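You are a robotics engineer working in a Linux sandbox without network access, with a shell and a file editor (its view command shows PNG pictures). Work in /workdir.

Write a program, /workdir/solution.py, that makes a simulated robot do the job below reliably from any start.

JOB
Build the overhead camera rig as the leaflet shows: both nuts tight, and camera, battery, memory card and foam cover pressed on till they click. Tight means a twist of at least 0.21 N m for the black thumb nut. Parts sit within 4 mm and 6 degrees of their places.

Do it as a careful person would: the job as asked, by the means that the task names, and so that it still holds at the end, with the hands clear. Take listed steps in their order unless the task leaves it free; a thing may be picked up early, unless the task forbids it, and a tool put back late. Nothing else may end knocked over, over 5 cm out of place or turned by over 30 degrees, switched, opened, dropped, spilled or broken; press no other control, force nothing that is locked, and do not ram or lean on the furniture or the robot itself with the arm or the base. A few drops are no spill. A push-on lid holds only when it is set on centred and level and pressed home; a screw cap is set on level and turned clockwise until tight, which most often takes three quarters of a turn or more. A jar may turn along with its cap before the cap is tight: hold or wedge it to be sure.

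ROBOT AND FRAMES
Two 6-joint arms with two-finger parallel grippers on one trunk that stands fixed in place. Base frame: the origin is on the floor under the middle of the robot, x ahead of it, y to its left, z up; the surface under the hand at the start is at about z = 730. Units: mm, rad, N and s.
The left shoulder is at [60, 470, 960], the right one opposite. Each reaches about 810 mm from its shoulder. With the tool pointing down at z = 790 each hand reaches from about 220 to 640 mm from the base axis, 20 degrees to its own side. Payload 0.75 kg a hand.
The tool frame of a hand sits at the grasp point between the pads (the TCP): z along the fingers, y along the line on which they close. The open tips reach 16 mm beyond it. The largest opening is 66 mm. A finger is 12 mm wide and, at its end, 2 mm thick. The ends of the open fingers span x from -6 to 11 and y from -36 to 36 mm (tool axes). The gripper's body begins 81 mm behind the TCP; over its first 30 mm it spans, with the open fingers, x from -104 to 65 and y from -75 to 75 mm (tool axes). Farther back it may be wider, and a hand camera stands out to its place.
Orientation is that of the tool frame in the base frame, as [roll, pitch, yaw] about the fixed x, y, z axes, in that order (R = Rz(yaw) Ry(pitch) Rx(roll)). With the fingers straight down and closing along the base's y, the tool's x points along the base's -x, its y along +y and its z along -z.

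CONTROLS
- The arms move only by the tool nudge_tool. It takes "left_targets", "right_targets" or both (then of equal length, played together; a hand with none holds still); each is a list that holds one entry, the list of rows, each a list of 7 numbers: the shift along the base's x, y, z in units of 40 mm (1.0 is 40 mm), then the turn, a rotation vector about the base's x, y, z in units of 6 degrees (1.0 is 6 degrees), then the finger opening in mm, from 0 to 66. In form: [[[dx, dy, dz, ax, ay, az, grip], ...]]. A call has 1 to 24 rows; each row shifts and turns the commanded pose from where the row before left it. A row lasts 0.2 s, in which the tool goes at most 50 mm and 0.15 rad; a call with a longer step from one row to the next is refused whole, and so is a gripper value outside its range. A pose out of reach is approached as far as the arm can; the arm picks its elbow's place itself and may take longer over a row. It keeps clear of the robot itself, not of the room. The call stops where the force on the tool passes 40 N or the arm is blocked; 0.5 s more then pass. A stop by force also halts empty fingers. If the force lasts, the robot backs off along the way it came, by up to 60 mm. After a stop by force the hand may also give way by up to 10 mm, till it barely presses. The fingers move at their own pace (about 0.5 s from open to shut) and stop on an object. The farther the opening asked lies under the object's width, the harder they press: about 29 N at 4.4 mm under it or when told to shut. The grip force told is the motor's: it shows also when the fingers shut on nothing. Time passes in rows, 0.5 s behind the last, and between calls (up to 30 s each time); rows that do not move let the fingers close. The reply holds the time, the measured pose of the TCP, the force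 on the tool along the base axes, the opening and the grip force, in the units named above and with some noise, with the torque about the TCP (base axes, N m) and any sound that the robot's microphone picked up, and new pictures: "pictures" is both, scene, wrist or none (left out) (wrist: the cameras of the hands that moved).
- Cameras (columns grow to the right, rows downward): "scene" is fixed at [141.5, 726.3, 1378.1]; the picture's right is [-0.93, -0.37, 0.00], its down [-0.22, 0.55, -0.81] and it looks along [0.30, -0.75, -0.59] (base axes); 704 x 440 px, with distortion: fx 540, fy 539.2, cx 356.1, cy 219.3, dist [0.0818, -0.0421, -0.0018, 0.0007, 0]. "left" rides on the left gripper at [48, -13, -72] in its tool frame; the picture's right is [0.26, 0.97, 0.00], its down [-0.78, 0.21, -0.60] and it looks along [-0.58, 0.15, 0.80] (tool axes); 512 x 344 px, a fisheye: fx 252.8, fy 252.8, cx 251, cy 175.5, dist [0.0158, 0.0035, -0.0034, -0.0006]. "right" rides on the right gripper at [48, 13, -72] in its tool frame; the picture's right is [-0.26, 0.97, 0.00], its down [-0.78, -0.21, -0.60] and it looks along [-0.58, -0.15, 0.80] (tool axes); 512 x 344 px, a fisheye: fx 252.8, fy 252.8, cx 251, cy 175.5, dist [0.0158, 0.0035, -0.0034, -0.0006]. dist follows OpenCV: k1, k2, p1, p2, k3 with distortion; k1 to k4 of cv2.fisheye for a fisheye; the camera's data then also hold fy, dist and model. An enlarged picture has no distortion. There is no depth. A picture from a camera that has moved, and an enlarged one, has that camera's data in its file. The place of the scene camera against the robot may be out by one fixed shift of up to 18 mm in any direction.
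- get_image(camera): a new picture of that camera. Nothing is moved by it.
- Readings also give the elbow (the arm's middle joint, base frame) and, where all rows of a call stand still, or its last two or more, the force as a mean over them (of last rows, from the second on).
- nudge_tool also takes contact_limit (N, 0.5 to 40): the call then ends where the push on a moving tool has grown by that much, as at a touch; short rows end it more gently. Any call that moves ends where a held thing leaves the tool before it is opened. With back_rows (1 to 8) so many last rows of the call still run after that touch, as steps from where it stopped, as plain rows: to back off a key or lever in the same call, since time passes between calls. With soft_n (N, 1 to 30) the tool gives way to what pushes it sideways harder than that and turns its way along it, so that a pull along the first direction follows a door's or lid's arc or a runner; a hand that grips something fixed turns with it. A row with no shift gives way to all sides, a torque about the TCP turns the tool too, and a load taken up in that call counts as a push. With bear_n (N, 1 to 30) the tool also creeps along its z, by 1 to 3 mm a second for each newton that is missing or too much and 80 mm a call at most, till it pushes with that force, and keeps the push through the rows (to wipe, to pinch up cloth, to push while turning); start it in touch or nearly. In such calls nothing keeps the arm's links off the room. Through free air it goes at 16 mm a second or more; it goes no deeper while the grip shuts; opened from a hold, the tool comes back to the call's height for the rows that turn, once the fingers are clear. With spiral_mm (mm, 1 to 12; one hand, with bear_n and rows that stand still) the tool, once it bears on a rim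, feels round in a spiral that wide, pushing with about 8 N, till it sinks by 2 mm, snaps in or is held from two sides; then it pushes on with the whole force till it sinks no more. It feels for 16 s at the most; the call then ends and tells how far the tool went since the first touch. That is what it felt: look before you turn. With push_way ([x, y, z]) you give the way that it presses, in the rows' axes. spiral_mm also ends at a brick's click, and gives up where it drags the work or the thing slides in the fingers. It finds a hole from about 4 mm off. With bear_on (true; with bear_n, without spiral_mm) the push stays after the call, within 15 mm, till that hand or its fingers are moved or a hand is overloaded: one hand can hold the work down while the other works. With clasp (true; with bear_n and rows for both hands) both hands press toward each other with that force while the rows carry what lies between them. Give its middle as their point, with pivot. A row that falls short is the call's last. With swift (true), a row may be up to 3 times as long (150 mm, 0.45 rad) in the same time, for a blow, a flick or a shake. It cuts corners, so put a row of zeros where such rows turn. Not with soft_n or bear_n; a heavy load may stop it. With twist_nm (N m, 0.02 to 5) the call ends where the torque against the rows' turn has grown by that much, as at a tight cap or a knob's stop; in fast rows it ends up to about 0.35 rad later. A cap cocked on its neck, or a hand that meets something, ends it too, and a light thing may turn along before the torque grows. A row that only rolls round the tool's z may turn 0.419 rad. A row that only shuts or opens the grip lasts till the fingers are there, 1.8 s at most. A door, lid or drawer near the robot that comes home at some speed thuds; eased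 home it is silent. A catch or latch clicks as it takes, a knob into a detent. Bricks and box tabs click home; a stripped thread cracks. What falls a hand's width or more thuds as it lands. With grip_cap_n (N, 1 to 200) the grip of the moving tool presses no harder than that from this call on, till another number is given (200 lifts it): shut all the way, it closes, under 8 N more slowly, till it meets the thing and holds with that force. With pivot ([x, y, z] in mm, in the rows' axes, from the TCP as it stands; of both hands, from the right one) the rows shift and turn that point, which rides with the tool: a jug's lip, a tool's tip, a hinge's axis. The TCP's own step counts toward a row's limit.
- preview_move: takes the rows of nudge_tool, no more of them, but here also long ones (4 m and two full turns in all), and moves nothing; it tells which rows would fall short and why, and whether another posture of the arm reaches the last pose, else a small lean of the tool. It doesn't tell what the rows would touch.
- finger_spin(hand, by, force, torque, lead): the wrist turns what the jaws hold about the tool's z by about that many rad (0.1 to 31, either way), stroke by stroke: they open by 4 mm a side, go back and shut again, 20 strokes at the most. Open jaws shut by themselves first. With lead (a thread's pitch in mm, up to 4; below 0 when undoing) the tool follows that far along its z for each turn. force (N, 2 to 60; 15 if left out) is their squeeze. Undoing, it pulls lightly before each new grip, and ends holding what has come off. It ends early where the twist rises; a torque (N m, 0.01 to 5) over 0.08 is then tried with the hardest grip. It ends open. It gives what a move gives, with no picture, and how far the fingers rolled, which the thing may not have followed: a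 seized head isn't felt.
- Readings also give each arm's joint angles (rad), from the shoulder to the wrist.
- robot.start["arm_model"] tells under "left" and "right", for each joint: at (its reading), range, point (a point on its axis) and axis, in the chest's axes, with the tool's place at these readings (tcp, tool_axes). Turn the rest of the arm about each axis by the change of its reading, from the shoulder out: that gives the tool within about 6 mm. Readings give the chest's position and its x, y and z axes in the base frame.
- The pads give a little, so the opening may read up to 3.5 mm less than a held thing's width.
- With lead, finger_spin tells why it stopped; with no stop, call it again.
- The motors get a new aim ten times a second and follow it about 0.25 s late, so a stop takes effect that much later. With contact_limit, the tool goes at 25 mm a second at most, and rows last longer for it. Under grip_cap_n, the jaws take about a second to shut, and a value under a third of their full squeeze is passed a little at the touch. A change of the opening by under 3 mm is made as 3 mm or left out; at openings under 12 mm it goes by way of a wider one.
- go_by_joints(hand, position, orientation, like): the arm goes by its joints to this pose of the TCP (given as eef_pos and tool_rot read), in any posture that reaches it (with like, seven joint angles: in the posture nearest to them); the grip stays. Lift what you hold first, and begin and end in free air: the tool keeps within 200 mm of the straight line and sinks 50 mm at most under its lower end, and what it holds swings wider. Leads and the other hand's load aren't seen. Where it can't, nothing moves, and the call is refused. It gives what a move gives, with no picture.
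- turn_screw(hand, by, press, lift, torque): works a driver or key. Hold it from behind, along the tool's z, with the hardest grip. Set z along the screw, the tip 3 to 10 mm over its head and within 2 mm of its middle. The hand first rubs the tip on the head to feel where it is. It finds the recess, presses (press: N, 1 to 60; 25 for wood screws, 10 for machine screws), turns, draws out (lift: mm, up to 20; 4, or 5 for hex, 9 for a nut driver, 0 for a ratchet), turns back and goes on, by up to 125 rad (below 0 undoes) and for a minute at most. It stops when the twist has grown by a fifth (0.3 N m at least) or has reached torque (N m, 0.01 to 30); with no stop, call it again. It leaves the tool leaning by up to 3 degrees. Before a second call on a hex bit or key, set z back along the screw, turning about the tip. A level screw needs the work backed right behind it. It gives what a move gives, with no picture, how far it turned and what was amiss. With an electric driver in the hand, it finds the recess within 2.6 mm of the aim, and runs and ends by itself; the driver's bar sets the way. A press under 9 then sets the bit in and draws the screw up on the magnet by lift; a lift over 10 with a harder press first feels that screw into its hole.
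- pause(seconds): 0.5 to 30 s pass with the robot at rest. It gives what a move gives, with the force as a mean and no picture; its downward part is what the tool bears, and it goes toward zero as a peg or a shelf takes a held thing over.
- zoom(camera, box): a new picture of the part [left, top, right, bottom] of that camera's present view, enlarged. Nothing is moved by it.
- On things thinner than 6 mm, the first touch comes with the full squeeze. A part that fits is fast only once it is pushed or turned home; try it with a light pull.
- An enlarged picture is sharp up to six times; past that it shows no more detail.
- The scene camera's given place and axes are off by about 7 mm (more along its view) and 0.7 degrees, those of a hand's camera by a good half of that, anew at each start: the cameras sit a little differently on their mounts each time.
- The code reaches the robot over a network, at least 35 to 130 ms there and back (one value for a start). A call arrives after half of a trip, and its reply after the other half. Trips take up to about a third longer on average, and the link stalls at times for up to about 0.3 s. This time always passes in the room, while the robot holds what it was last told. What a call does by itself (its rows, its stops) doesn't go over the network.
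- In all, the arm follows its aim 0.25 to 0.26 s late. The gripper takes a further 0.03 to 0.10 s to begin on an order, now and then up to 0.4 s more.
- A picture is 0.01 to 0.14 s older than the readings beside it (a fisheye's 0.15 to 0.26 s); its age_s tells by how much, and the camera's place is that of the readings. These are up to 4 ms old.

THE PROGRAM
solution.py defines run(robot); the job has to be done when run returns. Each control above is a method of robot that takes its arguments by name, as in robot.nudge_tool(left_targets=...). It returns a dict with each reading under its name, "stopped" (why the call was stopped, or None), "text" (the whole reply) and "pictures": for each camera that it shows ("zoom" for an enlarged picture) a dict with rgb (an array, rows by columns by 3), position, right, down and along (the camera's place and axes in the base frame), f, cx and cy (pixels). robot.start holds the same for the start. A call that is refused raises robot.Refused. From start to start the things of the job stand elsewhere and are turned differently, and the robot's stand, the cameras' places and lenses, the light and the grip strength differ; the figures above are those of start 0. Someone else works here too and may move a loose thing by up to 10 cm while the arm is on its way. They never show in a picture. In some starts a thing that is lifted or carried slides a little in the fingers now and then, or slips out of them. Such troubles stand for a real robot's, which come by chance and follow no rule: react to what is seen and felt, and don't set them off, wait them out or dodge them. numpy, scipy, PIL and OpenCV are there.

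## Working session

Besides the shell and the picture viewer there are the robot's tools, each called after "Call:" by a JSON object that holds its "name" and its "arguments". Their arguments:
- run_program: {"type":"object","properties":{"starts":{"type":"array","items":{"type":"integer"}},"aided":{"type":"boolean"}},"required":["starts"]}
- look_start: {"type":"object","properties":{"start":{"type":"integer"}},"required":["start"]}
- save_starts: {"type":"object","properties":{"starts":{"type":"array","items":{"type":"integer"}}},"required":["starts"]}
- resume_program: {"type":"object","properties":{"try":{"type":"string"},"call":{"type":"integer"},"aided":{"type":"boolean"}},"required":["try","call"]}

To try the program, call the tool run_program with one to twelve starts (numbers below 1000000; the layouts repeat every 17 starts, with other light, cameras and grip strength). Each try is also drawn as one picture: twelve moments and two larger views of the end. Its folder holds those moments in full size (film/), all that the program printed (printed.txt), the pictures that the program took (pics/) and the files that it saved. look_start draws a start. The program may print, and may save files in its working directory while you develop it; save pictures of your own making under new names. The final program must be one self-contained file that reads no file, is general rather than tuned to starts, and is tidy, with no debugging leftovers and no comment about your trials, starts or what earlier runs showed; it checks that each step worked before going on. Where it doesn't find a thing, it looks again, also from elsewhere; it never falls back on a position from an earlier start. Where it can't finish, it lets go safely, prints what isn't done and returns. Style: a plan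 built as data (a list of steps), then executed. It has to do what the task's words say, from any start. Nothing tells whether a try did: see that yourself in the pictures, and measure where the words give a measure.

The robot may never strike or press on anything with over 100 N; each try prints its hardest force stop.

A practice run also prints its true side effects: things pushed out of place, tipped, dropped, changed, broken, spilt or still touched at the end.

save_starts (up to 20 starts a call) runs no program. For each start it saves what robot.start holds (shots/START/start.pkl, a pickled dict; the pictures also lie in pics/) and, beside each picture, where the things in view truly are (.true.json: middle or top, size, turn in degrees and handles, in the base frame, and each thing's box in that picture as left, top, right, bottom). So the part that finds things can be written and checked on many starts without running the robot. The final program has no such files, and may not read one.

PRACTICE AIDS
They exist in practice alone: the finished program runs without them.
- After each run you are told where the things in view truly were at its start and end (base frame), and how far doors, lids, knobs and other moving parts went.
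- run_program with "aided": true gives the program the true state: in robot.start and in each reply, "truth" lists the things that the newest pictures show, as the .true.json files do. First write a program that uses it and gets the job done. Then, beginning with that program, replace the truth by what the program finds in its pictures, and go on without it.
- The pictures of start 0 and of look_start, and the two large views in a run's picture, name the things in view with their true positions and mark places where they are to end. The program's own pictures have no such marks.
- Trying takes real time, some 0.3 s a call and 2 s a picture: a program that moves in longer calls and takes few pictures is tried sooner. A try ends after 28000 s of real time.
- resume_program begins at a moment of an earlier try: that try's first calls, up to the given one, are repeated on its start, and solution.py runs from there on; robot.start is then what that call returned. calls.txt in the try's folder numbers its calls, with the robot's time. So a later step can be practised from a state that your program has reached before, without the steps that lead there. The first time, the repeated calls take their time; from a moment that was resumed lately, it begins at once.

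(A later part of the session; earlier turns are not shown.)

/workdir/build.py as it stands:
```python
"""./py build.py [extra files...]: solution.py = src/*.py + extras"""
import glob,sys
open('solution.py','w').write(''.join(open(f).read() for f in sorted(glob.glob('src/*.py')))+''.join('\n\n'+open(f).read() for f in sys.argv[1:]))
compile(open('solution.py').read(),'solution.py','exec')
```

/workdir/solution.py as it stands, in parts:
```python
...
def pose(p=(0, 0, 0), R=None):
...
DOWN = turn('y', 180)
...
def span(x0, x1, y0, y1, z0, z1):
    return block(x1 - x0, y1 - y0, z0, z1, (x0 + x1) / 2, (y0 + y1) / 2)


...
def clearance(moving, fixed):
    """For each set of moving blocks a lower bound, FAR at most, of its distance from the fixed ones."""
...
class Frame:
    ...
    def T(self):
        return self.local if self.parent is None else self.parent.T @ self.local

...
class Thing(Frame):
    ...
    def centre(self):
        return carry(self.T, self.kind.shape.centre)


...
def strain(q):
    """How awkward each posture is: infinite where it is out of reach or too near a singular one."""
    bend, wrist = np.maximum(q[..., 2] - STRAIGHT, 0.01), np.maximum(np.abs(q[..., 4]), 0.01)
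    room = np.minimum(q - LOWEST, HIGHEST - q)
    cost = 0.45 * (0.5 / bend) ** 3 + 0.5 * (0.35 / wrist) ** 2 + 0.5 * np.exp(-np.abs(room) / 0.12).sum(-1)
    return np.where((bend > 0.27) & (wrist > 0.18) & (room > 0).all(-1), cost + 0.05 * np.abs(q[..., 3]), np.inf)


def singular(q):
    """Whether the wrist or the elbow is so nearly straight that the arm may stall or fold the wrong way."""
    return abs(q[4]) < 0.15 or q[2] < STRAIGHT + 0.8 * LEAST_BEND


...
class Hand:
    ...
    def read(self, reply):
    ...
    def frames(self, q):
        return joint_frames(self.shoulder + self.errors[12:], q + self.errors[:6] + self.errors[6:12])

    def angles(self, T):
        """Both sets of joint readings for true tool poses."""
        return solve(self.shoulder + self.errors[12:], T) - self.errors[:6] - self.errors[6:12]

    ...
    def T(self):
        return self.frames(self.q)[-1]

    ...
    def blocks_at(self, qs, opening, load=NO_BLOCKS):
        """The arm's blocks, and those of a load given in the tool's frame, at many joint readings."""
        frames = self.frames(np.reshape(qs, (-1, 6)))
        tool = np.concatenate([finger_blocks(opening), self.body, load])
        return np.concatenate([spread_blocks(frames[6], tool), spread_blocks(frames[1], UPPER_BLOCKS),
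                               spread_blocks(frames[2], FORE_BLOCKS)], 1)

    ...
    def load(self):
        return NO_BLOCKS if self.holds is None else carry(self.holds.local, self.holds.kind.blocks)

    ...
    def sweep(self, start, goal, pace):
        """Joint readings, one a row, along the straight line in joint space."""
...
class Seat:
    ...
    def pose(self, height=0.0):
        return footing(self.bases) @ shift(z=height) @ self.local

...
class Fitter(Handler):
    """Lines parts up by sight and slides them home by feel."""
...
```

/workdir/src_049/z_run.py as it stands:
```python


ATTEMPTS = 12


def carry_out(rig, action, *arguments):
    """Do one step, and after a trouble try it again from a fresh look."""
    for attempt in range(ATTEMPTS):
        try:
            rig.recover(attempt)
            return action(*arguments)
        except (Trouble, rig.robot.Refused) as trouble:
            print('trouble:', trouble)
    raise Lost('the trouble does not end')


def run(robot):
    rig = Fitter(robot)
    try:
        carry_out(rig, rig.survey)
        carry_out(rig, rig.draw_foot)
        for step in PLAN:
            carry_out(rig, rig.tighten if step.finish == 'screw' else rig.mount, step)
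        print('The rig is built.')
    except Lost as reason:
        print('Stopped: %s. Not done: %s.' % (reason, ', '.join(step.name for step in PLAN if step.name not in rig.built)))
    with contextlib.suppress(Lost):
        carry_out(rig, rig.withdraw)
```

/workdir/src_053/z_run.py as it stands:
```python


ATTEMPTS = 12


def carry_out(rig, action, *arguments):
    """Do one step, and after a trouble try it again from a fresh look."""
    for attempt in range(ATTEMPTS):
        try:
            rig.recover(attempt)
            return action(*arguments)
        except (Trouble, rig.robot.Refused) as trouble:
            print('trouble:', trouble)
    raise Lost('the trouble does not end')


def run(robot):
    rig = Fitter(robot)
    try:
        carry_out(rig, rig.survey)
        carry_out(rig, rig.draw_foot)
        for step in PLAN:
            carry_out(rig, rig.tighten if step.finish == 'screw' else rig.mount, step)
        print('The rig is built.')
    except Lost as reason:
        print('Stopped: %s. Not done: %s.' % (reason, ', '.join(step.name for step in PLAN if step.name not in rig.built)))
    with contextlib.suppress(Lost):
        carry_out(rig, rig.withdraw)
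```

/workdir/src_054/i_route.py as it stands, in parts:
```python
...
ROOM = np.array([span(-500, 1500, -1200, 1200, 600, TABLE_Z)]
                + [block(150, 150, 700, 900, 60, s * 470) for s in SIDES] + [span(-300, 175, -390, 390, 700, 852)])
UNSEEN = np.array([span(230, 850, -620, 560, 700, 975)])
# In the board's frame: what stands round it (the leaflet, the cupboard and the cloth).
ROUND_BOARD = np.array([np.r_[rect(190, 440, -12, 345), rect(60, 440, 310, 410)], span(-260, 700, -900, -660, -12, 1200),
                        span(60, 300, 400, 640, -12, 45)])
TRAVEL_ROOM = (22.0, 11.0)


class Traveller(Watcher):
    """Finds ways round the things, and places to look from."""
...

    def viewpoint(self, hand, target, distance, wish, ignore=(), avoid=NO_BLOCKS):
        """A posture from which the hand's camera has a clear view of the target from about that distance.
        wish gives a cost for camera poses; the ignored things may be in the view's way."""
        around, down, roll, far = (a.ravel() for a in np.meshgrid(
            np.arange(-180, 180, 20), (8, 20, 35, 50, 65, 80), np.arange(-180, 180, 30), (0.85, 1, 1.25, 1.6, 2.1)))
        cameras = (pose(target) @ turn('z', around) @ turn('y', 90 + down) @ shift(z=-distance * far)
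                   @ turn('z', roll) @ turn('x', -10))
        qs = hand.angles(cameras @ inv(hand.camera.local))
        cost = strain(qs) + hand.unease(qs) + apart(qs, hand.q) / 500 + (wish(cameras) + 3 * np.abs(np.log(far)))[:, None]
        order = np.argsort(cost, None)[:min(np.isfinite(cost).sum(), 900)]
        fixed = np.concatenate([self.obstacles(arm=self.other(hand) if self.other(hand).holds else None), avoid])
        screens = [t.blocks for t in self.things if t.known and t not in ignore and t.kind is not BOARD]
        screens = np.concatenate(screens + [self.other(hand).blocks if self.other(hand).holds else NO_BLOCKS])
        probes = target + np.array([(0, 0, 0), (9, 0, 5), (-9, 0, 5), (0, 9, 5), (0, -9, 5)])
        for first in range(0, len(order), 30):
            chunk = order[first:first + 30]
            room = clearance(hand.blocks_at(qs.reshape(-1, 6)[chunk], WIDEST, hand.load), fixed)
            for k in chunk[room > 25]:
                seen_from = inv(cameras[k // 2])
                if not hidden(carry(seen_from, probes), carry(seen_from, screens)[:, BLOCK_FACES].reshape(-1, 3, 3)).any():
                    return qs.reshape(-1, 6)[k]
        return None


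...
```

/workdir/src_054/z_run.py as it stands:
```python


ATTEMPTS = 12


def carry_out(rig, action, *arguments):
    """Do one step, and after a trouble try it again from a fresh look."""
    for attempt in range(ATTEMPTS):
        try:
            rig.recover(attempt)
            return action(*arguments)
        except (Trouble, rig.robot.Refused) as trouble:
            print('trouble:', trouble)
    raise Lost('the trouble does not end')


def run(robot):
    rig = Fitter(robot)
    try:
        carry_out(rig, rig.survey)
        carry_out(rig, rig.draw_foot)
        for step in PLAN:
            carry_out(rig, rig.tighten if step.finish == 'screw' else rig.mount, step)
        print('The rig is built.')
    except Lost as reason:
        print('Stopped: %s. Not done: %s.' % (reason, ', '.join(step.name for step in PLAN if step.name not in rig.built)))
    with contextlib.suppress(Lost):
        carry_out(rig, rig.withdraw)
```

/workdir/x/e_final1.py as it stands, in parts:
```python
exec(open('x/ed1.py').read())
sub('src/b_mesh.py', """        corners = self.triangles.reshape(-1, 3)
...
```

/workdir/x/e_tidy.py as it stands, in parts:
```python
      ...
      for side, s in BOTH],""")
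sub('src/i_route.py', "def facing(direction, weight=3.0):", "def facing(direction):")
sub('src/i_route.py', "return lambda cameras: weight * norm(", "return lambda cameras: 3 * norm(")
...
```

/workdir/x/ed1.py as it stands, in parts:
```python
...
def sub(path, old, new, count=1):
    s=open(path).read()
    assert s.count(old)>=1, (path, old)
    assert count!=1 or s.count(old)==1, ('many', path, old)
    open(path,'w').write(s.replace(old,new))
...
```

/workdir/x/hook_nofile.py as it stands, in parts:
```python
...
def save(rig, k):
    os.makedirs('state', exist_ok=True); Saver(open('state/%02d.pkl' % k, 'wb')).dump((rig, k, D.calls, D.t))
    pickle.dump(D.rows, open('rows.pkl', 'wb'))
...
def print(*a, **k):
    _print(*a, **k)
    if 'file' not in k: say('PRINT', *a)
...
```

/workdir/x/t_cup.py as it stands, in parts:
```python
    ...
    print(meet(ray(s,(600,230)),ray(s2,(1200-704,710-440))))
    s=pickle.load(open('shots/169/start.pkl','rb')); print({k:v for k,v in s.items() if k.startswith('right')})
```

View /workdir/v/all.png

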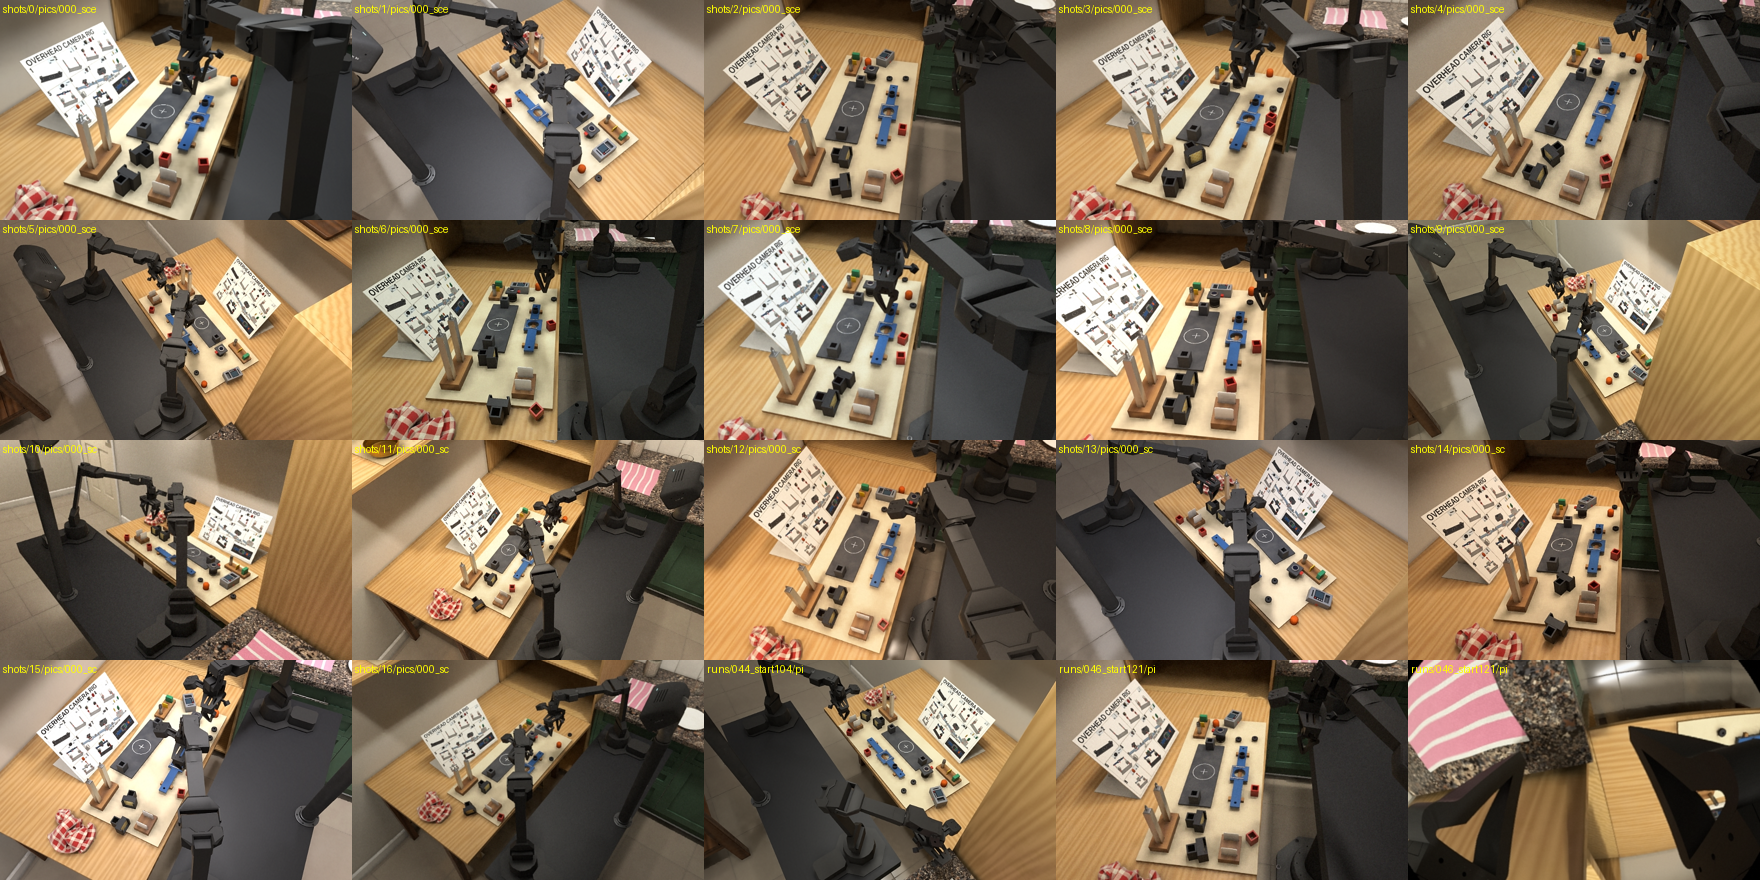

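```bash
cd /workdir; cat > x/e_final2.py <<'EOF'
exec(open('x/ed1.py').read())
sub('src/i_route.py', """    def viewpoint(self, hand, target""", '''    def draw_in(self):
        """Fold an arm that points outward and swing it to the front, close by its shoulder: furniture may stand beside it."""
        for hand in self.hands:
            waist, roll = hand.q[[0, 5]]
            if waist * hand.sign > 0.1:
                folded = np.r_[waist, hand.angles(pose(hand.shoulder + FOLDED) @ DOWN)[0, 1:5], roll]
                self.drive(hand, hand.sweep(hand.q, folded, 30) + hand.sweep(folded, np.r_[0, folded[1:]], 30))

    def viewpoint(self, hand, target''')
sub('src/i_route.py', "TRAVEL_ROOM = (22.0, 11.0)\n", "TRAVEL_ROOM = (22.0, 11.0)\n# Where the TCP of a folded arm is, from its shoulder.\nFOLDED = (110, 0, 130)\n")
sub('src/z_run.py', "        carry_out(rig, rig.survey)\n", "        carry_out(rig, rig.draw_in)\n        carry_out(rig, rig.survey)\n")
EOF
./py x/e_final2.py; ./py build.py; diff sol_054.py solution.py; cp solution.py sol_055.py
cat > x/t_fold.py <<'EOF'
import pickle,sys
exec(open('solution.py').read())
class R:
    start=pickle.load(open('shots/169/start.pkl','rb'))
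w=Fitter(R)
cup=np.array([span(310,900,-1100,-621,700,2000)])
def drive(h,qs):
    for q in [h.q]+list(qs):
        b=h.blocks_at(q,66)
        print(h.side,q.round(2),h.frames(q)[-1][:3,3].round(),'cupboard',min(clearance(b,cup+(-40,30,0))[0],99).round(),clearance(b,cup)[0].round(),'self',clearance(b[:,:-2],b[0,-2:-1])[0].round(),clearance(b,ROOM)[0].round(),singular(q),strain(q).round(1))
w.drive=drive; w.draw_in()
EOF
./py x/t_fold.py
cat > x/only_survey.py <<'EOF'


def run(robot):
    rig = Fitter(robot)
    carry_out(rig, rig.draw_in)
    print('drawn in', rig.right.T[:3, 3].round(), rig.right.q.round(2))
    carry_out(rig, rig.survey)
    print('surveyed', [(t.name, t.centre.round().tolist()) for t in rig.things])
EOF
./py build.py x/only_survey.py; tail -8 solution.py
```

```text
1294a1295,1296
> # Where the TCP of a folded arm is, from its shoulder.
> FOLDED = (110, 0, 130)
1416a1419,1426
>     def draw_in(self):
>         """Fold an arm that points outward and swing it to the front, close by its shoulder: furniture may stand beside it."""
>         for hand in self.hands:
>             waist, roll = hand.q[[0, 5]]
>             if waist * hand.sign > 0.1:
>                 folded = np.r_[waist, hand.angles(pose(hand.shoulder + FOLDED) @ DOWN)[0, 1:5], roll]
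>                 self.drive(hand, hand.sweep(hand.q, folded, 30) + hand.sweep(folded, np.r_[0, folded[1:]], 30))
> 
2561a2572
>         carry_out(rig, rig.draw_in)
right [-1.11 -0.27  2.12  0.    1.32 -1.11] [ 177. -704.  985.] cupboard -16.0 24.0 self 30.0 30.0 False 0.0
right [-1.11 -0.35  2.12  0.    1.39 -1.11] [ 169. -688. 1005.] cupboard -8.0 30.0 self 30.0 30.0 False 0.0
right [-1.11 -0.43  2.12  0.    1.47 -1.11] [ 160. -671. 1023.] cupboard 1.0 30.0 self 30.0 30.0 False 0.0
right [-1.11 -0.51  2.12  0.    1.54 -1.11] [ 151. -652. 1040.] cupboard 10.0 30.0 self 30.0 30.0 False 0.1
right [-1.11 -0.59  2.12  0.    1.62 -1.11] [ 141. -633. 1055.] cupboard 20.0 30.0 self 30.0 30.0 False 0.1
right [-1.11 -0.66  2.12  0.    1.69 -1.11] [ 131. -612. 1069.] cupboard 30.0 30.0 self 30.0 30.0 False 0.1
right [-1.11 -0.74  2.12  0.    1.77 -1.11] [ 120. -591. 1080.] cupboard 30.0 30.0 self 30.0 30.0 False 0.1
right [-1.11 -0.82  2.12  0.    1.85 -1.11] [ 109. -568. 1090.] cupboard 30.0 30.0 self 30.0 30.0 False 0.2
right [-0.99 -0.82  2.12  0.    1.85 -1.11] [ 121. -562. 1090.] cupboard 30.0 30.0 self 30.0 30.0 False 0.2
right [-0.86 -0.82  2.12  0.    1.85 -1.11] [ 132. -554. 1090.] cupboard 30.0 30.0 self 30.0 30.0 False 0.2
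right [-0.74 -0.82  2.12  0.    1.85 -1.11] [ 141. -544. 1090.] cupboard 30.0 30.0 self 30.0 30.0 False 0.2
right [-0.62 -0.82  2.12  0.    1.85 -1.11] [ 150. -534. 1090.] cupboard 30.0 30.0 self 30.0 30.0 False 0.2
right [-0.49 -0.82  2.12  0.    1.85 -1.11] [ 157. -522. 1090.] cupboard 30.0 30.0 self 30.0 30.0 False 0.2
right [-0.37 -0.82  2.12  0.    1.85 -1.11] [ 163. -510. 1090.] cupboard 30.0 30.0 self 30.0 30.0 False 0.2
right [-0.25 -0.82  2.12  0.    1.85 -1.11] [ 167. -497. 1090.] cupboard 30.0 30.0 self 30.0 30.0 False 0.2
right [-0.12 -0.82  2.12  0.    1.85 -1.11] [ 169. -484. 1090.] cupboard 30.0 30.0 self 30.0 30.0 False 0.2
right [ 0.   -0.82  2.12  0.    1.85 -1.11] [ 170. -470. 1090.] cupboard 30.0 30.0 self 30.0 30.0 False 0.2


def run(robot):
    rig = Fitter(robot)
    carry_out(rig, rig.draw_in)
    print('drawn in', rig.right.T[:3, 3].round(), rig.right.q.round(2))
    carry_out(rig, rig.survey)
    print('surveyed', [(t.name, t.centre.round().tolist()) for t in rig.things])
```

Call:
{"name": "resume_program", "arguments": {"try": "054_start169", "call": 0}}

```text
refused: call: 1 to 88 in that try
```

```bash
cd /workdir; cp sol_055.py solution.py
```

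```text
(no output)
```

```bash
cd /workdir; cat > x/only_survey.py <<'EOF'


def run(robot):
    class Proxy:
        def __getattr__(self, name):
            return getattr(robot, name)
    proxy = Proxy()
    proxy.start = dict(robot.start, pictures={s: robot.get_image(camera=s)['pictures'][s] for s in ('left', 'right')})
    rig = Fitter(proxy)
    carry_out(rig, rig.draw_in)
    print('drawn in', rig.right.T[:3, 3].round(), rig.right.q.round(2))
    carry_out(rig, rig.survey)
    print('surveyed', [(t.name, t.centre.round().tolist()) for t in rig.things])
EOF
./py build.py x/only_survey.py
```

```text
(no output)
```

Call:
{"name": "resume_program", "arguments": {"try": "054_start169", "call": 1}}

```text
start 169: the program ran to its end; ended at 64 s after 45 calls; force stops 0; side effects: none; picture: runs/056_start169/film.png
truly, at the start (base frame, mm): rig foot middle [564.0, -24.0, 769.0], turned -89.0 degrees; rig post middle [628.0, 307.0, 854.0], turned -89.0 degrees; spacer sleeve middle [326.0, 320.0, 760.0], turned -164.0 degrees; light panel middle [534.0, 220.0, 767.0], turned -179.0 degrees; diffuser middle [403.0, 324.0, 778.0], turned -89.0 degrees; rig post middle [630.0, 227.0, 854.0], turned -89.0 degrees; spacer sleeve middle [336.0, 137.0, 760.0], turned 157.0 degrees; light panel middle [500.0, 377.0, 765.0], turned 143.0 degrees; diffuser middle [404.0, 274.0, 778.0], turned -89.0 degrees; camera bridge middle [414.0, -27.0, 769.0], turned -89.0 degrees; camera lens middle [533.0, -260.0, 773.0], turned -89.0 degrees; microphone middle [639.0, -263.0, 784.0], turned -89.0 degrees; black thumb nut middle [367.0, -456.0, 738.0], turned 13.0 degrees; black thumb nut middle [341.0, -191.0, 750.0], turned -115.0 degrees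; film camera middle [526.0, -360.0, 763.0], turned 1.0 degrees; camera battery middle [641.0, -363.0, 771.0], turned -89.0 degrees
truly, at the end (base frame, mm): rig foot middle [564.0, -24.0, 769.0], turned -89.0 degrees; rig post middle [628.0, 307.0, 854.0], turned -89.0 degrees; spacer sleeve middle [326.0, 320.0, 760.0], turned -164.0 degrees; light panel middle [534.0, 220.0, 767.0], turned -179.0 degrees; diffuser middle [403.0, 324.0, 778.0], turned -89.0 degrees; rig post middle [630.0, 227.0, 854.0], turned -89.0 degrees; spacer sleeve middle [336.0, 137.0, 760.0], turned 157.0 degrees; light panel middle [500.0, 377.0, 765.0], turned 143.0 degrees; diffuser middle [404.0, 274.0, 778.0], turned -89.0 degrees; camera bridge middle [414.0, -27.0, 769.0], turned -89.0 degrees; camera lens middle [533.0, -260.0, 773.0], turned -89.0 degrees; microphone middle [639.0, -263.0, 784.0], turned -89.0 degrees; black thumb nut middle [367.0, -456.0, 738.0], turned 13.0 degrees; black thumb nut middle [341.0, -191.0, 750.0], turned -115.0 degrees; film camera middle [526.0, -360.0, 763.0], turned 1.0 degrees; camera battery middle [641.0, -363.0, 771.0], turned -89.0 degrees
drawn in [ 171. -470. 1092.] [ 0.   -0.82  2.11 -0.    1.84 -1.12]
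surveyed [('board', [513.0, -19.0, 736.0]), ('bridge', [418.0, -21.0, 769.0]), ('foot', [568.0, -17.0, 770.0]), ('camera', [533.0, -354.0, 763.0]), ('light panel', [536.0, 227.0, 767.0]), ('light panel', [501.0, 384.0, 765.0]), ('lens', [539.0, -253.0, 773.0]), ('sleeve', [339.0, 142.0, 760.0]), ('sleeve', [326.0, 325.0, 760.0]), ('foam cover', [371.0, -310.0, 760.0]), ('nut', [347.0, -186.0, 750.0]), ('nut', [375.0, -452.0, 738.0]), ('post rack', [631.0, 275.0, 756.0]), ('post', [630.0, 315.0, 854.0]), ('post', [633.0, 235.0, 854.0]), ('diffuser rack', [404.0, 303.0, 754.0]), ('diffuser', [403.0, 329.0, 778.0]), ('diffuser', [405.0, 280.0, 778.0]), ('tray', [647.0, -306.0, 751.0]), ('microphone', [645.0, -255.0, 784.0]), ('memory card', [647.0, -306.0, 767.0]), ('battery', [648.0, -356.0, 771.0])]
```

```bash
cd /workdir; cp sol_055.py solution.py
```

```text
(no output)
```

Call:
{"name": "save_starts", "arguments": {"starts": [189,206,223,240,257,186,203,220]}}

```text
shots/189: start.pkl, pics/000_scene.true.json, pics/000_right.true.json, pics/000_left.true.json
shots/206: start.pkl, pics/000_scene.true.json, pics/000_right.true.json, pics/000_left.true.json
shots/223: start.pkl, pics/000_scene.true.json, pics/000_right.true.json, pics/000_left.true.json
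shots/240: start.pkl, pics/000_scene.true.json, pics/000_right.true.json, pics/000_left.true.json
shots/257: start.pkl, pics/000_scene.true.json, pics/000_right.true.json, pics/000_left.true.json
shots/186: start.pkl, pics/000_scene.true.json, pics/000_right.true.json, pics/000_left.true.json
shots/203: start.pkl, pics/000_scene.true.json, pics/000_right.true.json, pics/000_left.true.json
shots/220: start.pkl, pics/000_scene.true.json, pics/000_right.true.json, pics/000_left.true.json
```

```bash
cd /workdir; ./py - <<'EOF'
import pickle
for s in [189, 206, 223, 240, 257, 186, 203, 220]:
    d=pickle.load(open('shots/%d/start.pkl'%s,'rb')); print(s,s%17,d['right_eef_pos'],d['left_eef_pos'])
from PIL import Image, ImageDraw
import glob
W=Image.new('RGB',(3*640,3*400))
for i,s in enumerate([165,166,167,168,170,171,172,173,174]):
    f=sorted(glob.glob('runs/054_start%d/film/*.png'%s))[-1]
    im=Image.open(f).convert('RGB').resize((640,400)); ImageDraw.Draw(im).text((3,3),str(s),fill='yellow'); W.paste(im,(640*(i%3),400*(i//3)))
W.save('v/ends.png')
EOF
```

```text
189 2 [327.5, -132.4, 1057.9] [337.3, 101.9, 979.7]
206 2 [354.0, -221.6, 1067.0] [262.9, 120.3, 1088.3]
223 2 [244.1, -661.6, 1055.3] [265.5, 114.2, 1071.1]
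240 2 [359.8, -211.5, 1014.4] [324.8, 138.5, 1062.4]
257 2 [367.2, -197.7, 984.0] [320.5, 148.2, 1029.2]
186 16 [387.1, -155.4, 957.0] [276.6, 81.9, 1078.5]
203 16 [325.3, -138.4, 1003.8] [265.5, 114.6, 1083.0]
220 16 [372.0, -189.4, 991.9] [339.1, 95.1, 998.8]
```

View /workdir/v/ends.png

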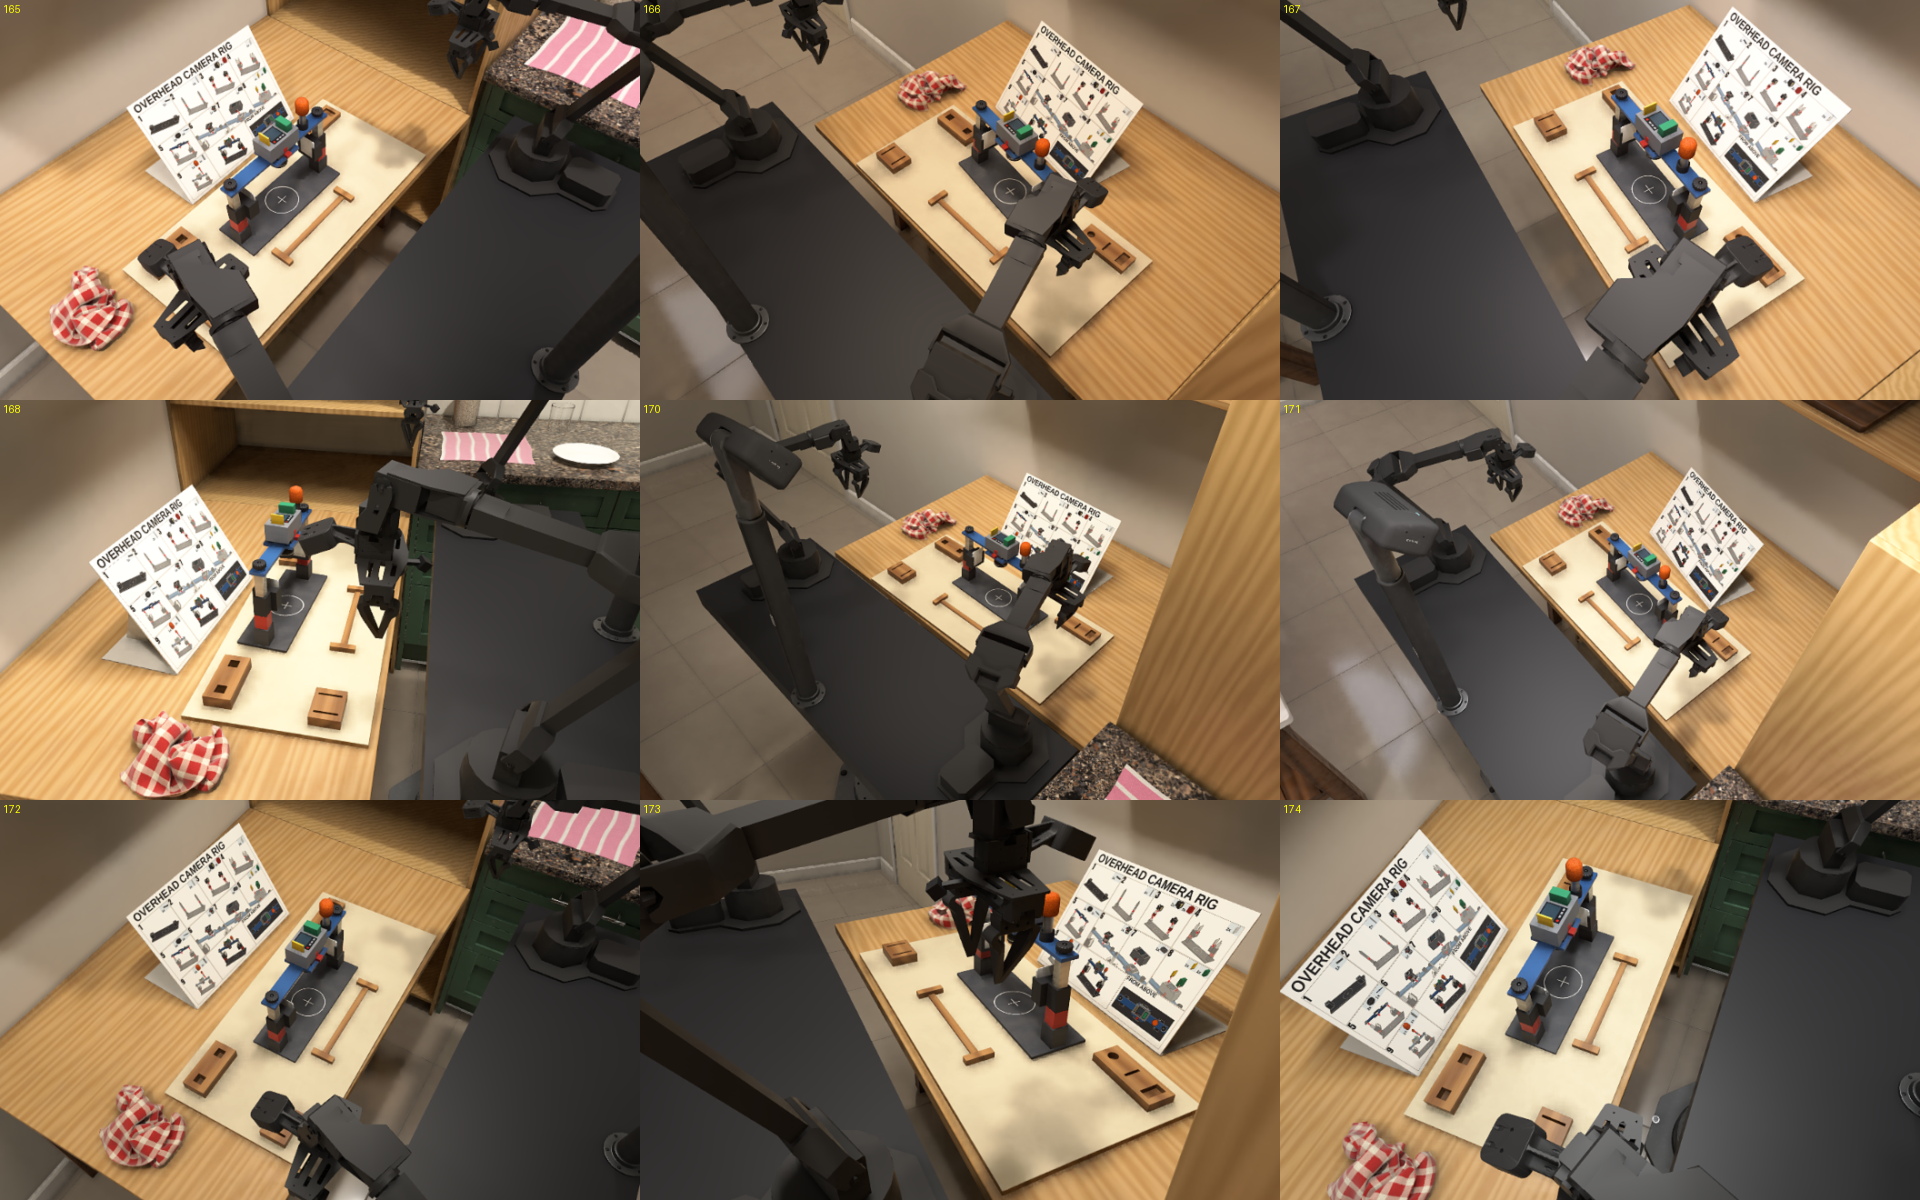

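```bash
cd /workdir; ./py build.py; cmp solution.py sol_055.py && echo clean; tail -14 solution.py; grep -c '.\{129,\}' solution.py
```

```text
clean

def run(robot):
    rig = Fitter(robot)
    try:
        carry_out(rig, rig.draw_in)
        carry_out(rig, rig.survey)
        carry_out(rig, rig.draw_foot)
        for step in PLAN:
            carry_out(rig, rig.tighten if step.finish == 'screw' else rig.mount, step)
        print('The rig is built.')
    except Lost as reason:
        print('Stopped: %s. Not done: %s.' % (reason, ', '.join(step.name for step in PLAN if step.name not in rig.built)))
    with contextlib.suppress(Lost):
        carry_out(rig, rig.withdraw)
0
```

Call:
{"name": "run_program", "arguments": {"starts": [223,175,176,177,178]}}

```text
start 223: the program ran to its end; ended at 591 s after 488 calls; force stops 0; side effects: none; picture: runs/058_start223/film.png
truly, at the start (base frame, mm): rig foot middle [610.0, -53.0, 769.0], turned -89.0 degrees; rig post middle [674.0, 278.0, 854.0], turned -89.0 degrees; spacer sleeve middle [384.0, 225.0, 760.0], turned -48.0 degrees; light panel middle [580.0, 191.0, 767.0], turned -179.0 degrees; diffuser middle [449.0, 295.0, 778.0], turned -89.0 degrees; rig post middle [675.0, 198.0, 854.0], turned -89.0 degrees; spacer sleeve middle [391.0, 26.0, 760.0], turned 0.0 degrees; light panel middle [549.0, 295.0, 767.0], turned -159.0 degrees; diffuser middle [449.0, 245.0, 778.0], turned -89.0 degrees; camera bridge middle [460.0, -56.0, 769.0], turned -89.0 degrees; camera lens middle [584.0, -276.0, 773.0], turned 84.0 degrees; microphone middle [684.0, -292.0, 784.0], turned -89.0 degrees; black thumb nut middle [493.0, -280.0, 750.0], turned -89.0 degrees; black thumb nut middle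 [418.0, -297.0, 750.0], turned 170.0 degrees; film camera middle [540.0, -425.0, 763.0], turned -108.0 degrees; camera battery middle [685.0, -392.0, 771.0], turned -89.0 degrees
truly, at the end (base frame, mm): rig foot middle [574.0, -52.0, 769.0], turned -90.0 degrees; rig post middle [573.0, 98.0, 859.0], turned -90.0 degrees; spacer sleeve middle [573.0, 99.0, 815.0], turned 0.0 degrees; light panel middle [575.0, -186.0, 858.0], turned 90.0 degrees; diffuser middle [574.0, 57.0, 869.0], turned -90.0 degrees; rig post middle [575.0, -201.0, 859.0], turned -180.0 degrees; spacer sleeve middle [575.0, -202.0, 815.0], turned 1.0 degrees; light panel middle [573.0, 83.0, 858.0], turned -90.0 degrees; diffuser middle [574.0, -160.0, 868.0], turned 90.0 degrees; camera bridge middle [460.0, -56.0, 769.0], turned -89.0 degrees; camera lens middle [563.0, -331.0, 773.0], turned 86.0 degrees; microphone middle [684.0, -292.0, 784.0], turned -89.0 degrees; black thumb nut middle [493.0, -280.0, 750.0], turned -89.0 degrees; black thumb nut middle [418.0, -297.0, 750.0], turned 170.0 degrees; film camera middle [540.0, -425.0, 763.0], turned -108.0 degrees; camera battery middle [685.0, -392.0, 771.0], turned -89.0 degrees
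trouble: the post has moved in the fingers
trouble: the fingers do not get round the light panel
trouble: no way is seen to bring the bridge to its place
trouble: no way is seen to bring the bridge to its place
trouble: no way is seen to bring the bridge to its place
trouble: no way is seen to bring the bridge to its place
trouble: no way is seen to bring the bridge to its place
trouble: no way is seen to bring the bridge to its place
trouble: no way is seen to bring the bridge to its place
trouble: no way is seen to bring the bridge to its place
trouble: no way is seen to bring the bridge to its place
trouble: no way is seen to bring the bridge to its place
trouble: no way is seen to bring the bridge to its place
trouble: no way is seen to bring the bridge to its place
Stopped: the trouble does not end. Not done: bridge, left nut, tightening of the left nut, right nut, tightening of the right nut, lens, camera, memory card, battery, microphone, foam cover.

start 175: the program ran to its end; ended at 1255 s after 899 calls; force stops 0; side effects: none; picture: runs/058_start175/film.png
truly, at the start (base frame, mm): rig foot middle [518.0, -70.0, 769.0], turned -90.0 degrees; rig post middle [588.0, 260.0, 854.0], turned -90.0 degrees; spacer sleeve middle [297.0, -56.0, 760.0], turned -105.0 degrees; light panel middle [492.0, 175.0, 767.0], turned 180.0 degrees; diffuser middle [363.0, 281.0, 778.0], turned -90.0 degrees; rig post middle [588.0, 180.0, 854.0], turned -90.0 degrees; spacer sleeve middle [300.0, 180.0, 760.0], turned 47.0 degrees; light panel middle [492.0, 265.0, 767.0], turned 180.0 degrees; diffuser middle [363.0, 231.0, 778.0], turned -90.0 degrees; camera bridge middle [368.0, -70.0, 769.0], turned -90.0 degrees; camera lens middle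 [482.0, -305.0, 773.0], turned -90.0 degrees; microphone middle [588.0, -310.0, 784.0], turned -90.0 degrees; black thumb nut middle [298.0, -337.0, 750.0], turned -113.0 degrees; black thumb nut middle [289.0, -188.0, 750.0], turned -103.0 degrees; film camera middle [457.0, -458.0, 763.0], turned 171.0 degrees; camera battery middle [588.0, -410.0, 771.0], turned -90.0 degrees
truly, at the end (base frame, mm): rig foot middle [518.0, -70.0, 769.0], turned -90.0 degrees; rig post middle [518.0, 80.0, 859.0], turned -90.0 degrees; spacer sleeve middle [518.0, -220.0, 815.0], turned -90.0 degrees; light panel middle [518.0, -204.0, 858.0], turned 89.0 degrees; diffuser middle [518.0, 39.0, 869.0], turned -90.0 degrees; rig post middle [518.0, -220.0, 859.0], turned 179.0 degrees; spacer sleeve middle [518.0, 80.0, 815.0], turned 180.0 degrees; light panel middle [518.0, 64.0, 858.0], turned -90.0 degrees; diffuser middle [518.0, -178.0, 869.0], turned -91.0 degrees; camera bridge middle [516.0, -70.0, 955.0], turned -90.0 degrees; camera lens middle [509.0, -71.0, 935.0], turned -90.0 degrees; microphone middle [516.0, -165.0, 988.0], turned -135.0 degrees; black thumb nut middle [517.0, -220.0, 958.0], turned 67.0 degrees; black thumb nut middle [517.0, 80.0, 958.0], turned -43.0 degrees; film camera middle [515.0, -71.0, 981.0], turned -90.0 degrees; camera battery middle [515.0, -99.0, 1001.0], turned -90.0 degrees
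The rig is built.

start 176: the program ran to its end; ended at 1477 s after 999 calls; force stops 1, the hardest at 40 N; side effects: none; picture: runs/058_start176/film.png
truly, at the start (base frame, mm): rig foot middle [518.0, -20.0, 769.0], turned -90.0 degrees; rig post middle [588.0, 310.0, 854.0], turned -90.0 degrees; spacer sleeve middle [318.0, 392.0, 754.0], turned -133.0 degrees; light panel middle [502.0, 205.0, 767.0], turned -173.0 degrees; diffuser middle [363.0, 331.0, 778.0], turned -90.0 degrees; rig post middle [588.0, 230.0, 854.0], turned -90.0 degrees; spacer sleeve middle [294.0, -23.0, 760.0], turned -150.0 degrees; light panel middle [423.0, 404.0, 761.0], turned -90.0 degrees; diffuser middle [363.0, 281.0, 778.0], turned -90.0 degrees; camera bridge middle [368.0, -20.0, 769.0], turned -90.0 degrees; camera lens middle [491.0, -254.0, 773.0], turned -94.0 degrees; microphone middle [588.0, -260.0, 784.0], turned -90.0 degrees; black thumb nut middle [289.0, -271.0, 750.0], turned -12.0 degrees; black thumb nut middle [399.0, -258.0, 750.0], turned 170.0 degrees; film camera middle [473.0, -355.0, 763.0], turned 0.0 degrees; camera battery middle [588.0, -360.0, 771.0], turned -90.0 degrees
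truly, at the end (base frame, mm): rig foot middle [492.0, -37.0, 769.0], turned -92.0 degrees; rig post middle [498.0, 113.0, 859.0], turned -92.0 degrees; spacer sleeve middle [498.0, 113.0, 815.0], turned -92.0 degrees; light panel middle [487.0, -171.0, 858.0], turned 86.0 degrees; diffuser middle [496.0, 72.0, 869.0], turned -92.0 degrees; rig post middle [487.0, -187.0, 859.0], turned 86.0 degrees; spacer sleeve middle [486.0, -187.0, 815.0], turned 176.0 degrees; light panel middle [498.0, 97.0, 858.0], turned -92.0 degrees; diffuser middle [489.0, -145.0, 869.0], turned 86.0 degrees; camera bridge middle [493.0, -37.0, 955.0], turned -92.0 degrees; camera lens middle [486.0, -37.0, 935.0], turned -90.0 degrees; microphone middle [619.0, -255.0, 784.0], turned -90.0 degrees; black thumb nut middle [487.0, -187.0, 958.0], turned 176.0 degrees; black thumb nut middle [498.0, 113.0, 958.0], turned -122.0 degrees; film camera middle [492.0, -37.0, 981.0], turned -90.0 degrees; camera battery middle [314.0, -199.0, 759.0], turned -86.0 degrees
trouble: the fingers do not get round the memory card
trouble: the fingers did not shut on the memory card
trouble: the fingers did not shut on the memory card
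trouble: the memory card has moved in the fingers
trouble: the battery has moved in the fingers
trouble: the battery has moved in the fingers
trouble: stopped in row 1 (right hand): the force on the tool passed its limit at 40 N (the readings are from after the stop); the commanded pose is now the measured one
trouble: the battery has moved in the fingers
trouble: the battery does not show in the fingers
trouble: the battery does not show in the fingers
trouble: the battery is not as it was
trouble: the battery has moved in the fingers
trouble: no way is seen to bring the battery to its place
trouble: no way is seen to bring the battery to its place
trouble: no way is seen to bring the battery to its place
trouble: no way is seen to bring the battery to its place
Stopped: the trouble does not end. Not done: battery, microphone, foam cover.

start 177: the program ran to its end; ended at 1269 s after 886 calls; force stops 0; side effects: none; picture: runs/058_start177/film.png
truly, at the start (base frame, mm): rig foot middle [518.0, -70.0, 769.0], turned -90.0 degrees; rig post middle [588.0, 260.0, 854.0], turned -90.0 degrees; spacer sleeve middle [298.0, -37.0, 760.0], turned -108.0 degrees; light panel middle [452.0, 192.0, 767.0], turned -102.0 degrees; diffuser middle [363.0, 281.0, 778.0], turned -90.0 degrees; rig post middle [588.0, 180.0, 854.0], turned -90.0 degrees; spacer sleeve middle [291.0, 56.0, 760.0], turned -171.0 degrees; light panel middle [472.0, 270.0, 767.0], turned -180.0 degrees; diffuser middle [363.0, 231.0, 778.0], turned -90.0 degrees; camera bridge middle [368.0, -70.0, 769.0], turned -90.0 degrees; camera lens middle [482.0, -305.0, 773.0], turned -90.0 degrees; microphone middle [588.0, -310.0, 784.0], turned -90.0 degrees; black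 thumb nut middle [288.0, -252.0, 750.0], turned 155.0 degrees; black thumb nut middle [353.0, -446.0, 750.0], turned -5.0 degrees; film camera middle [465.0, -461.0, 763.0], turned -55.0 degrees; camera battery middle [588.0, -410.0, 771.0], turned -90.0 degrees
truly, at the end (base frame, mm): rig foot middle [518.0, -70.0, 769.0], turned -90.0 degrees; rig post middle [518.0, 79.0, 859.0], turned -90.0 degrees; spacer sleeve middle [518.0, -220.0, 815.0], turned -90.0 degrees; light panel middle [518.0, -204.0, 858.0], turned 90.0 degrees; diffuser middle [517.0, 38.0, 868.0], turned -90.0 degrees; rig post middle [518.0, -220.0, 859.0], turned 180.0 degrees; spacer sleeve middle [518.0, 80.0, 815.0], turned 180.0 degrees; light panel middle [518.0, 64.0, 858.0], turned -90.0 degrees; diffuser middle [518.0, -178.0, 869.0], turned -90.0 degrees; camera bridge middle [518.0, -70.0, 955.0], turned -90.0 degrees; camera lens middle [511.0, -71.0, 935.0], turned -90.0 degrees; microphone middle [517.0, -166.0, 988.0], turned -137.0 degrees; black thumb nut middle [517.0, 79.0, 958.0], turned -74.0 degrees; black thumb nut middle [518.0, -220.0, 958.0], turned 126.0 degrees; film camera middle [516.0, -71.0, 981.0], turned -90.0 degrees; camera battery middle [517.0, -99.0, 1001.0], turned -89.0 degrees
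trouble: the lens has moved in the fingers
trouble: the foam cover is not as it was
The rig is built.

start 178: the program ran to its end; ended at 1413 s after 1030 calls; force stops 0; side effects: none; picture: runs/058_start178/film.png
truly, at the start (base frame, mm): rig foot middle [568.0, -20.0, 769.0], turned -90.0 degrees; rig post middle [638.0, 310.0, 854.0], turned -90.0 degrees; spacer sleeve middle [412.0, 212.0, 760.0], turned 26.0 degrees; light panel middle [542.0, 225.0, 767.0], turned -180.0 degrees; diffuser middle [413.0, 331.0, 778.0], turned -90.0 degrees; rig post middle [638.0, 230.0, 854.0], turned -90.0 degrees; spacer sleeve middle [343.0, 27.0, 760.0], turned 100.0 degrees; light panel middle [542.0, 315.0, 767.0], turned -180.0 degrees; diffuser middle [413.0, 281.0, 778.0], turned -90.0 degrees; camera bridge middle [418.0, -20.0, 769.0], turned -90.0 degrees; camera lens middle [532.0, -255.0, 773.0], turned -90.0 degrees; microphone middle [638.0, -260.0, 784.0], turned -90.0 degrees; black thumb nut middle [502.0, -427.0, 738.0], turned 18.0 degrees; black thumb nut middle [385.0, -284.0, 750.0], turned -139.0 degrees; film camera middle [523.0, -355.0, 763.0], turned 0.0 degrees; camera battery middle [638.0, -360.0, 771.0], turned -90.0 degrees
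truly, at the end (base frame, mm): rig foot middle [535.0, -26.0, 769.0], turned -91.0 degrees; rig post middle [536.0, 124.0, 859.0], turned -92.0 degrees; spacer sleeve middle [536.0, 124.0, 815.0], turned -92.0 degrees; light panel middle [533.0, -160.0, 858.0], turned 89.0 degrees; diffuser middle [535.0, 82.0, 869.0], turned -92.0 degrees; rig post middle [532.0, -176.0, 859.0], turned 179.0 degrees; spacer sleeve middle [533.0, -176.0, 815.0], turned -1.0 degrees; light panel middle [536.0, 108.0, 858.0], turned -92.0 degrees; diffuser middle [533.0, -134.0, 869.0], turned 89.0 degrees; camera bridge middle [534.0, -26.0, 955.0], turned -90.0 degrees; camera lens middle [527.0, -27.0, 935.0], turned -91.0 degrees; microphone middle [533.0, -122.0, 988.0], turned -105.0 degrees; black thumb nut middle [532.0, -176.0, 958.0], turned -63.0 degrees; black thumb nut middle [535.0, 124.0, 958.0], turned 168.0 degrees; film camera middle [533.0, -27.0, 981.0], turned -91.0 degrees; camera battery middle [532.0, -55.0, 1001.0], turned -92.0 degrees
The rig is built.
```

```bash
cd /workdir; tail -75 runs/058_start223/calls.txt | awk '{printf "%s:%s:%s ", $1,$2,$4}'; echo; ls runs/058_start223/pics | tail -8; cat x/ideal.py | sed -n 40,90p
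```

```text
414:505.5:nudge_tool 415:506.6:go_by_joints 416:509.0:nudge_tool 417:509.1:zoom 418:513.6:nudge_tool 419:513.6:zoom 420:514.5:nudge_tool 421:514.5:zoom 422:515.9:nudge_tool 423:517.3:nudge_tool 424:518.7:nudge_tool 425:520.0:nudge_tool 426:520.1:zoom 427:525.0:nudge_tool 428:528.2:nudge_tool 429:528.3:zoom 430:528.6:zoom 431:529.0:zoom 432:529.3:zoom 433:530.1:nudge_tool 434:530.1:zoom 435:530.3:zoom 436:531.1:nudge_tool 437:531.1:zoom 438:531.3:zoom 439:532.1:nudge_tool 440:532.9:nudge_tool 441:533.7:nudge_tool 442:534.5:nudge_tool 443:535.2:nudge_tool 444:536.4:nudge_tool 445:537.4:nudge_tool 446:537.4:zoom 447:538.8:nudge_tool 448:540.1:nudge_tool 449:540.2:zoom 450:540.3:zoom 451:544.6:nudge_tool 452:548.4:nudge_tool 453:548.4:zoom 454:548.5:zoom 455:553.6:nudge_tool 456:553.6:zoom 457:553.7:zoom 458:558.4:nudge_tool 459:558.5:zoom 460:558.5:zoom 461:560.0:nudge_tool 462:560.1:zoom 463:560.2:zoom 464:562.5:nudge_tool 465:562.5:zoom 466:562.6:zoom 467:565.3:nudge_tool 468:565.4:zoom 469:565.5:zoom 470:568.8:nudge_tool 471:568.8:zoom 472:568.9:zoom 473:570.6:nudge_tool 474:570.7:zoom 475:570.7:zoom 476:574.5:nudge_tool 477:574.5:zoom 478:574.6:zoom 479:578.5:nudge_tool 480:578.6:zoom 481:578.6:zoom 482:582.6:nudge_tool 483:582.6:zoom 484:582.7:zoom 485:586.7:nudge_tool 486:586.7:zoom 487:586.8:zoom 488:590.9:nudge_tool 
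530_zoom.json
530_zoom.png
531_zoom.json
531_zoom.png
533_zoom.json
533_zoom.png
534_zoom.json
534_zoom.png
        if e is None: s.note('NOEYE')
        return e
def ideal(n):
    w=world(n,Ideal); w.notes=[]; w.rows=0; w.bad=[]; return w
if __name__=='__main__':
  for a in sys.argv[1:]:
    w=ideal(int(a)); out=[]; t0=time.process_time(); G['print']=lambda *a: w.note('['+' '.join(map(str,a[1:]))[:40]+']')
    try:
        x0=w.foot.T[:2,3]; carry_out(w,w.draw_foot); out.append('foot %s->%s'%(x0.round(),w.foot.T[:2,3].round())+''.join(w.notes))
        for st in PLAN:
            w.notes=[]; out.append(''.join(x[0] for x in st.name.split())+':'); carry_out(w,w.tighten if st.finish=="screw" else w.mount,st); out[-1]+=' '.join(w.notes)
    except (Lost,AttributeError) as e: out[-1]+=" ".join(w.notes[:9])+" LOST"
    del G['print']; print(a,'cpu %.0fs rows %d'%(time.process_time()-t0,w.rows),' | '.join(out),flush=True)
```

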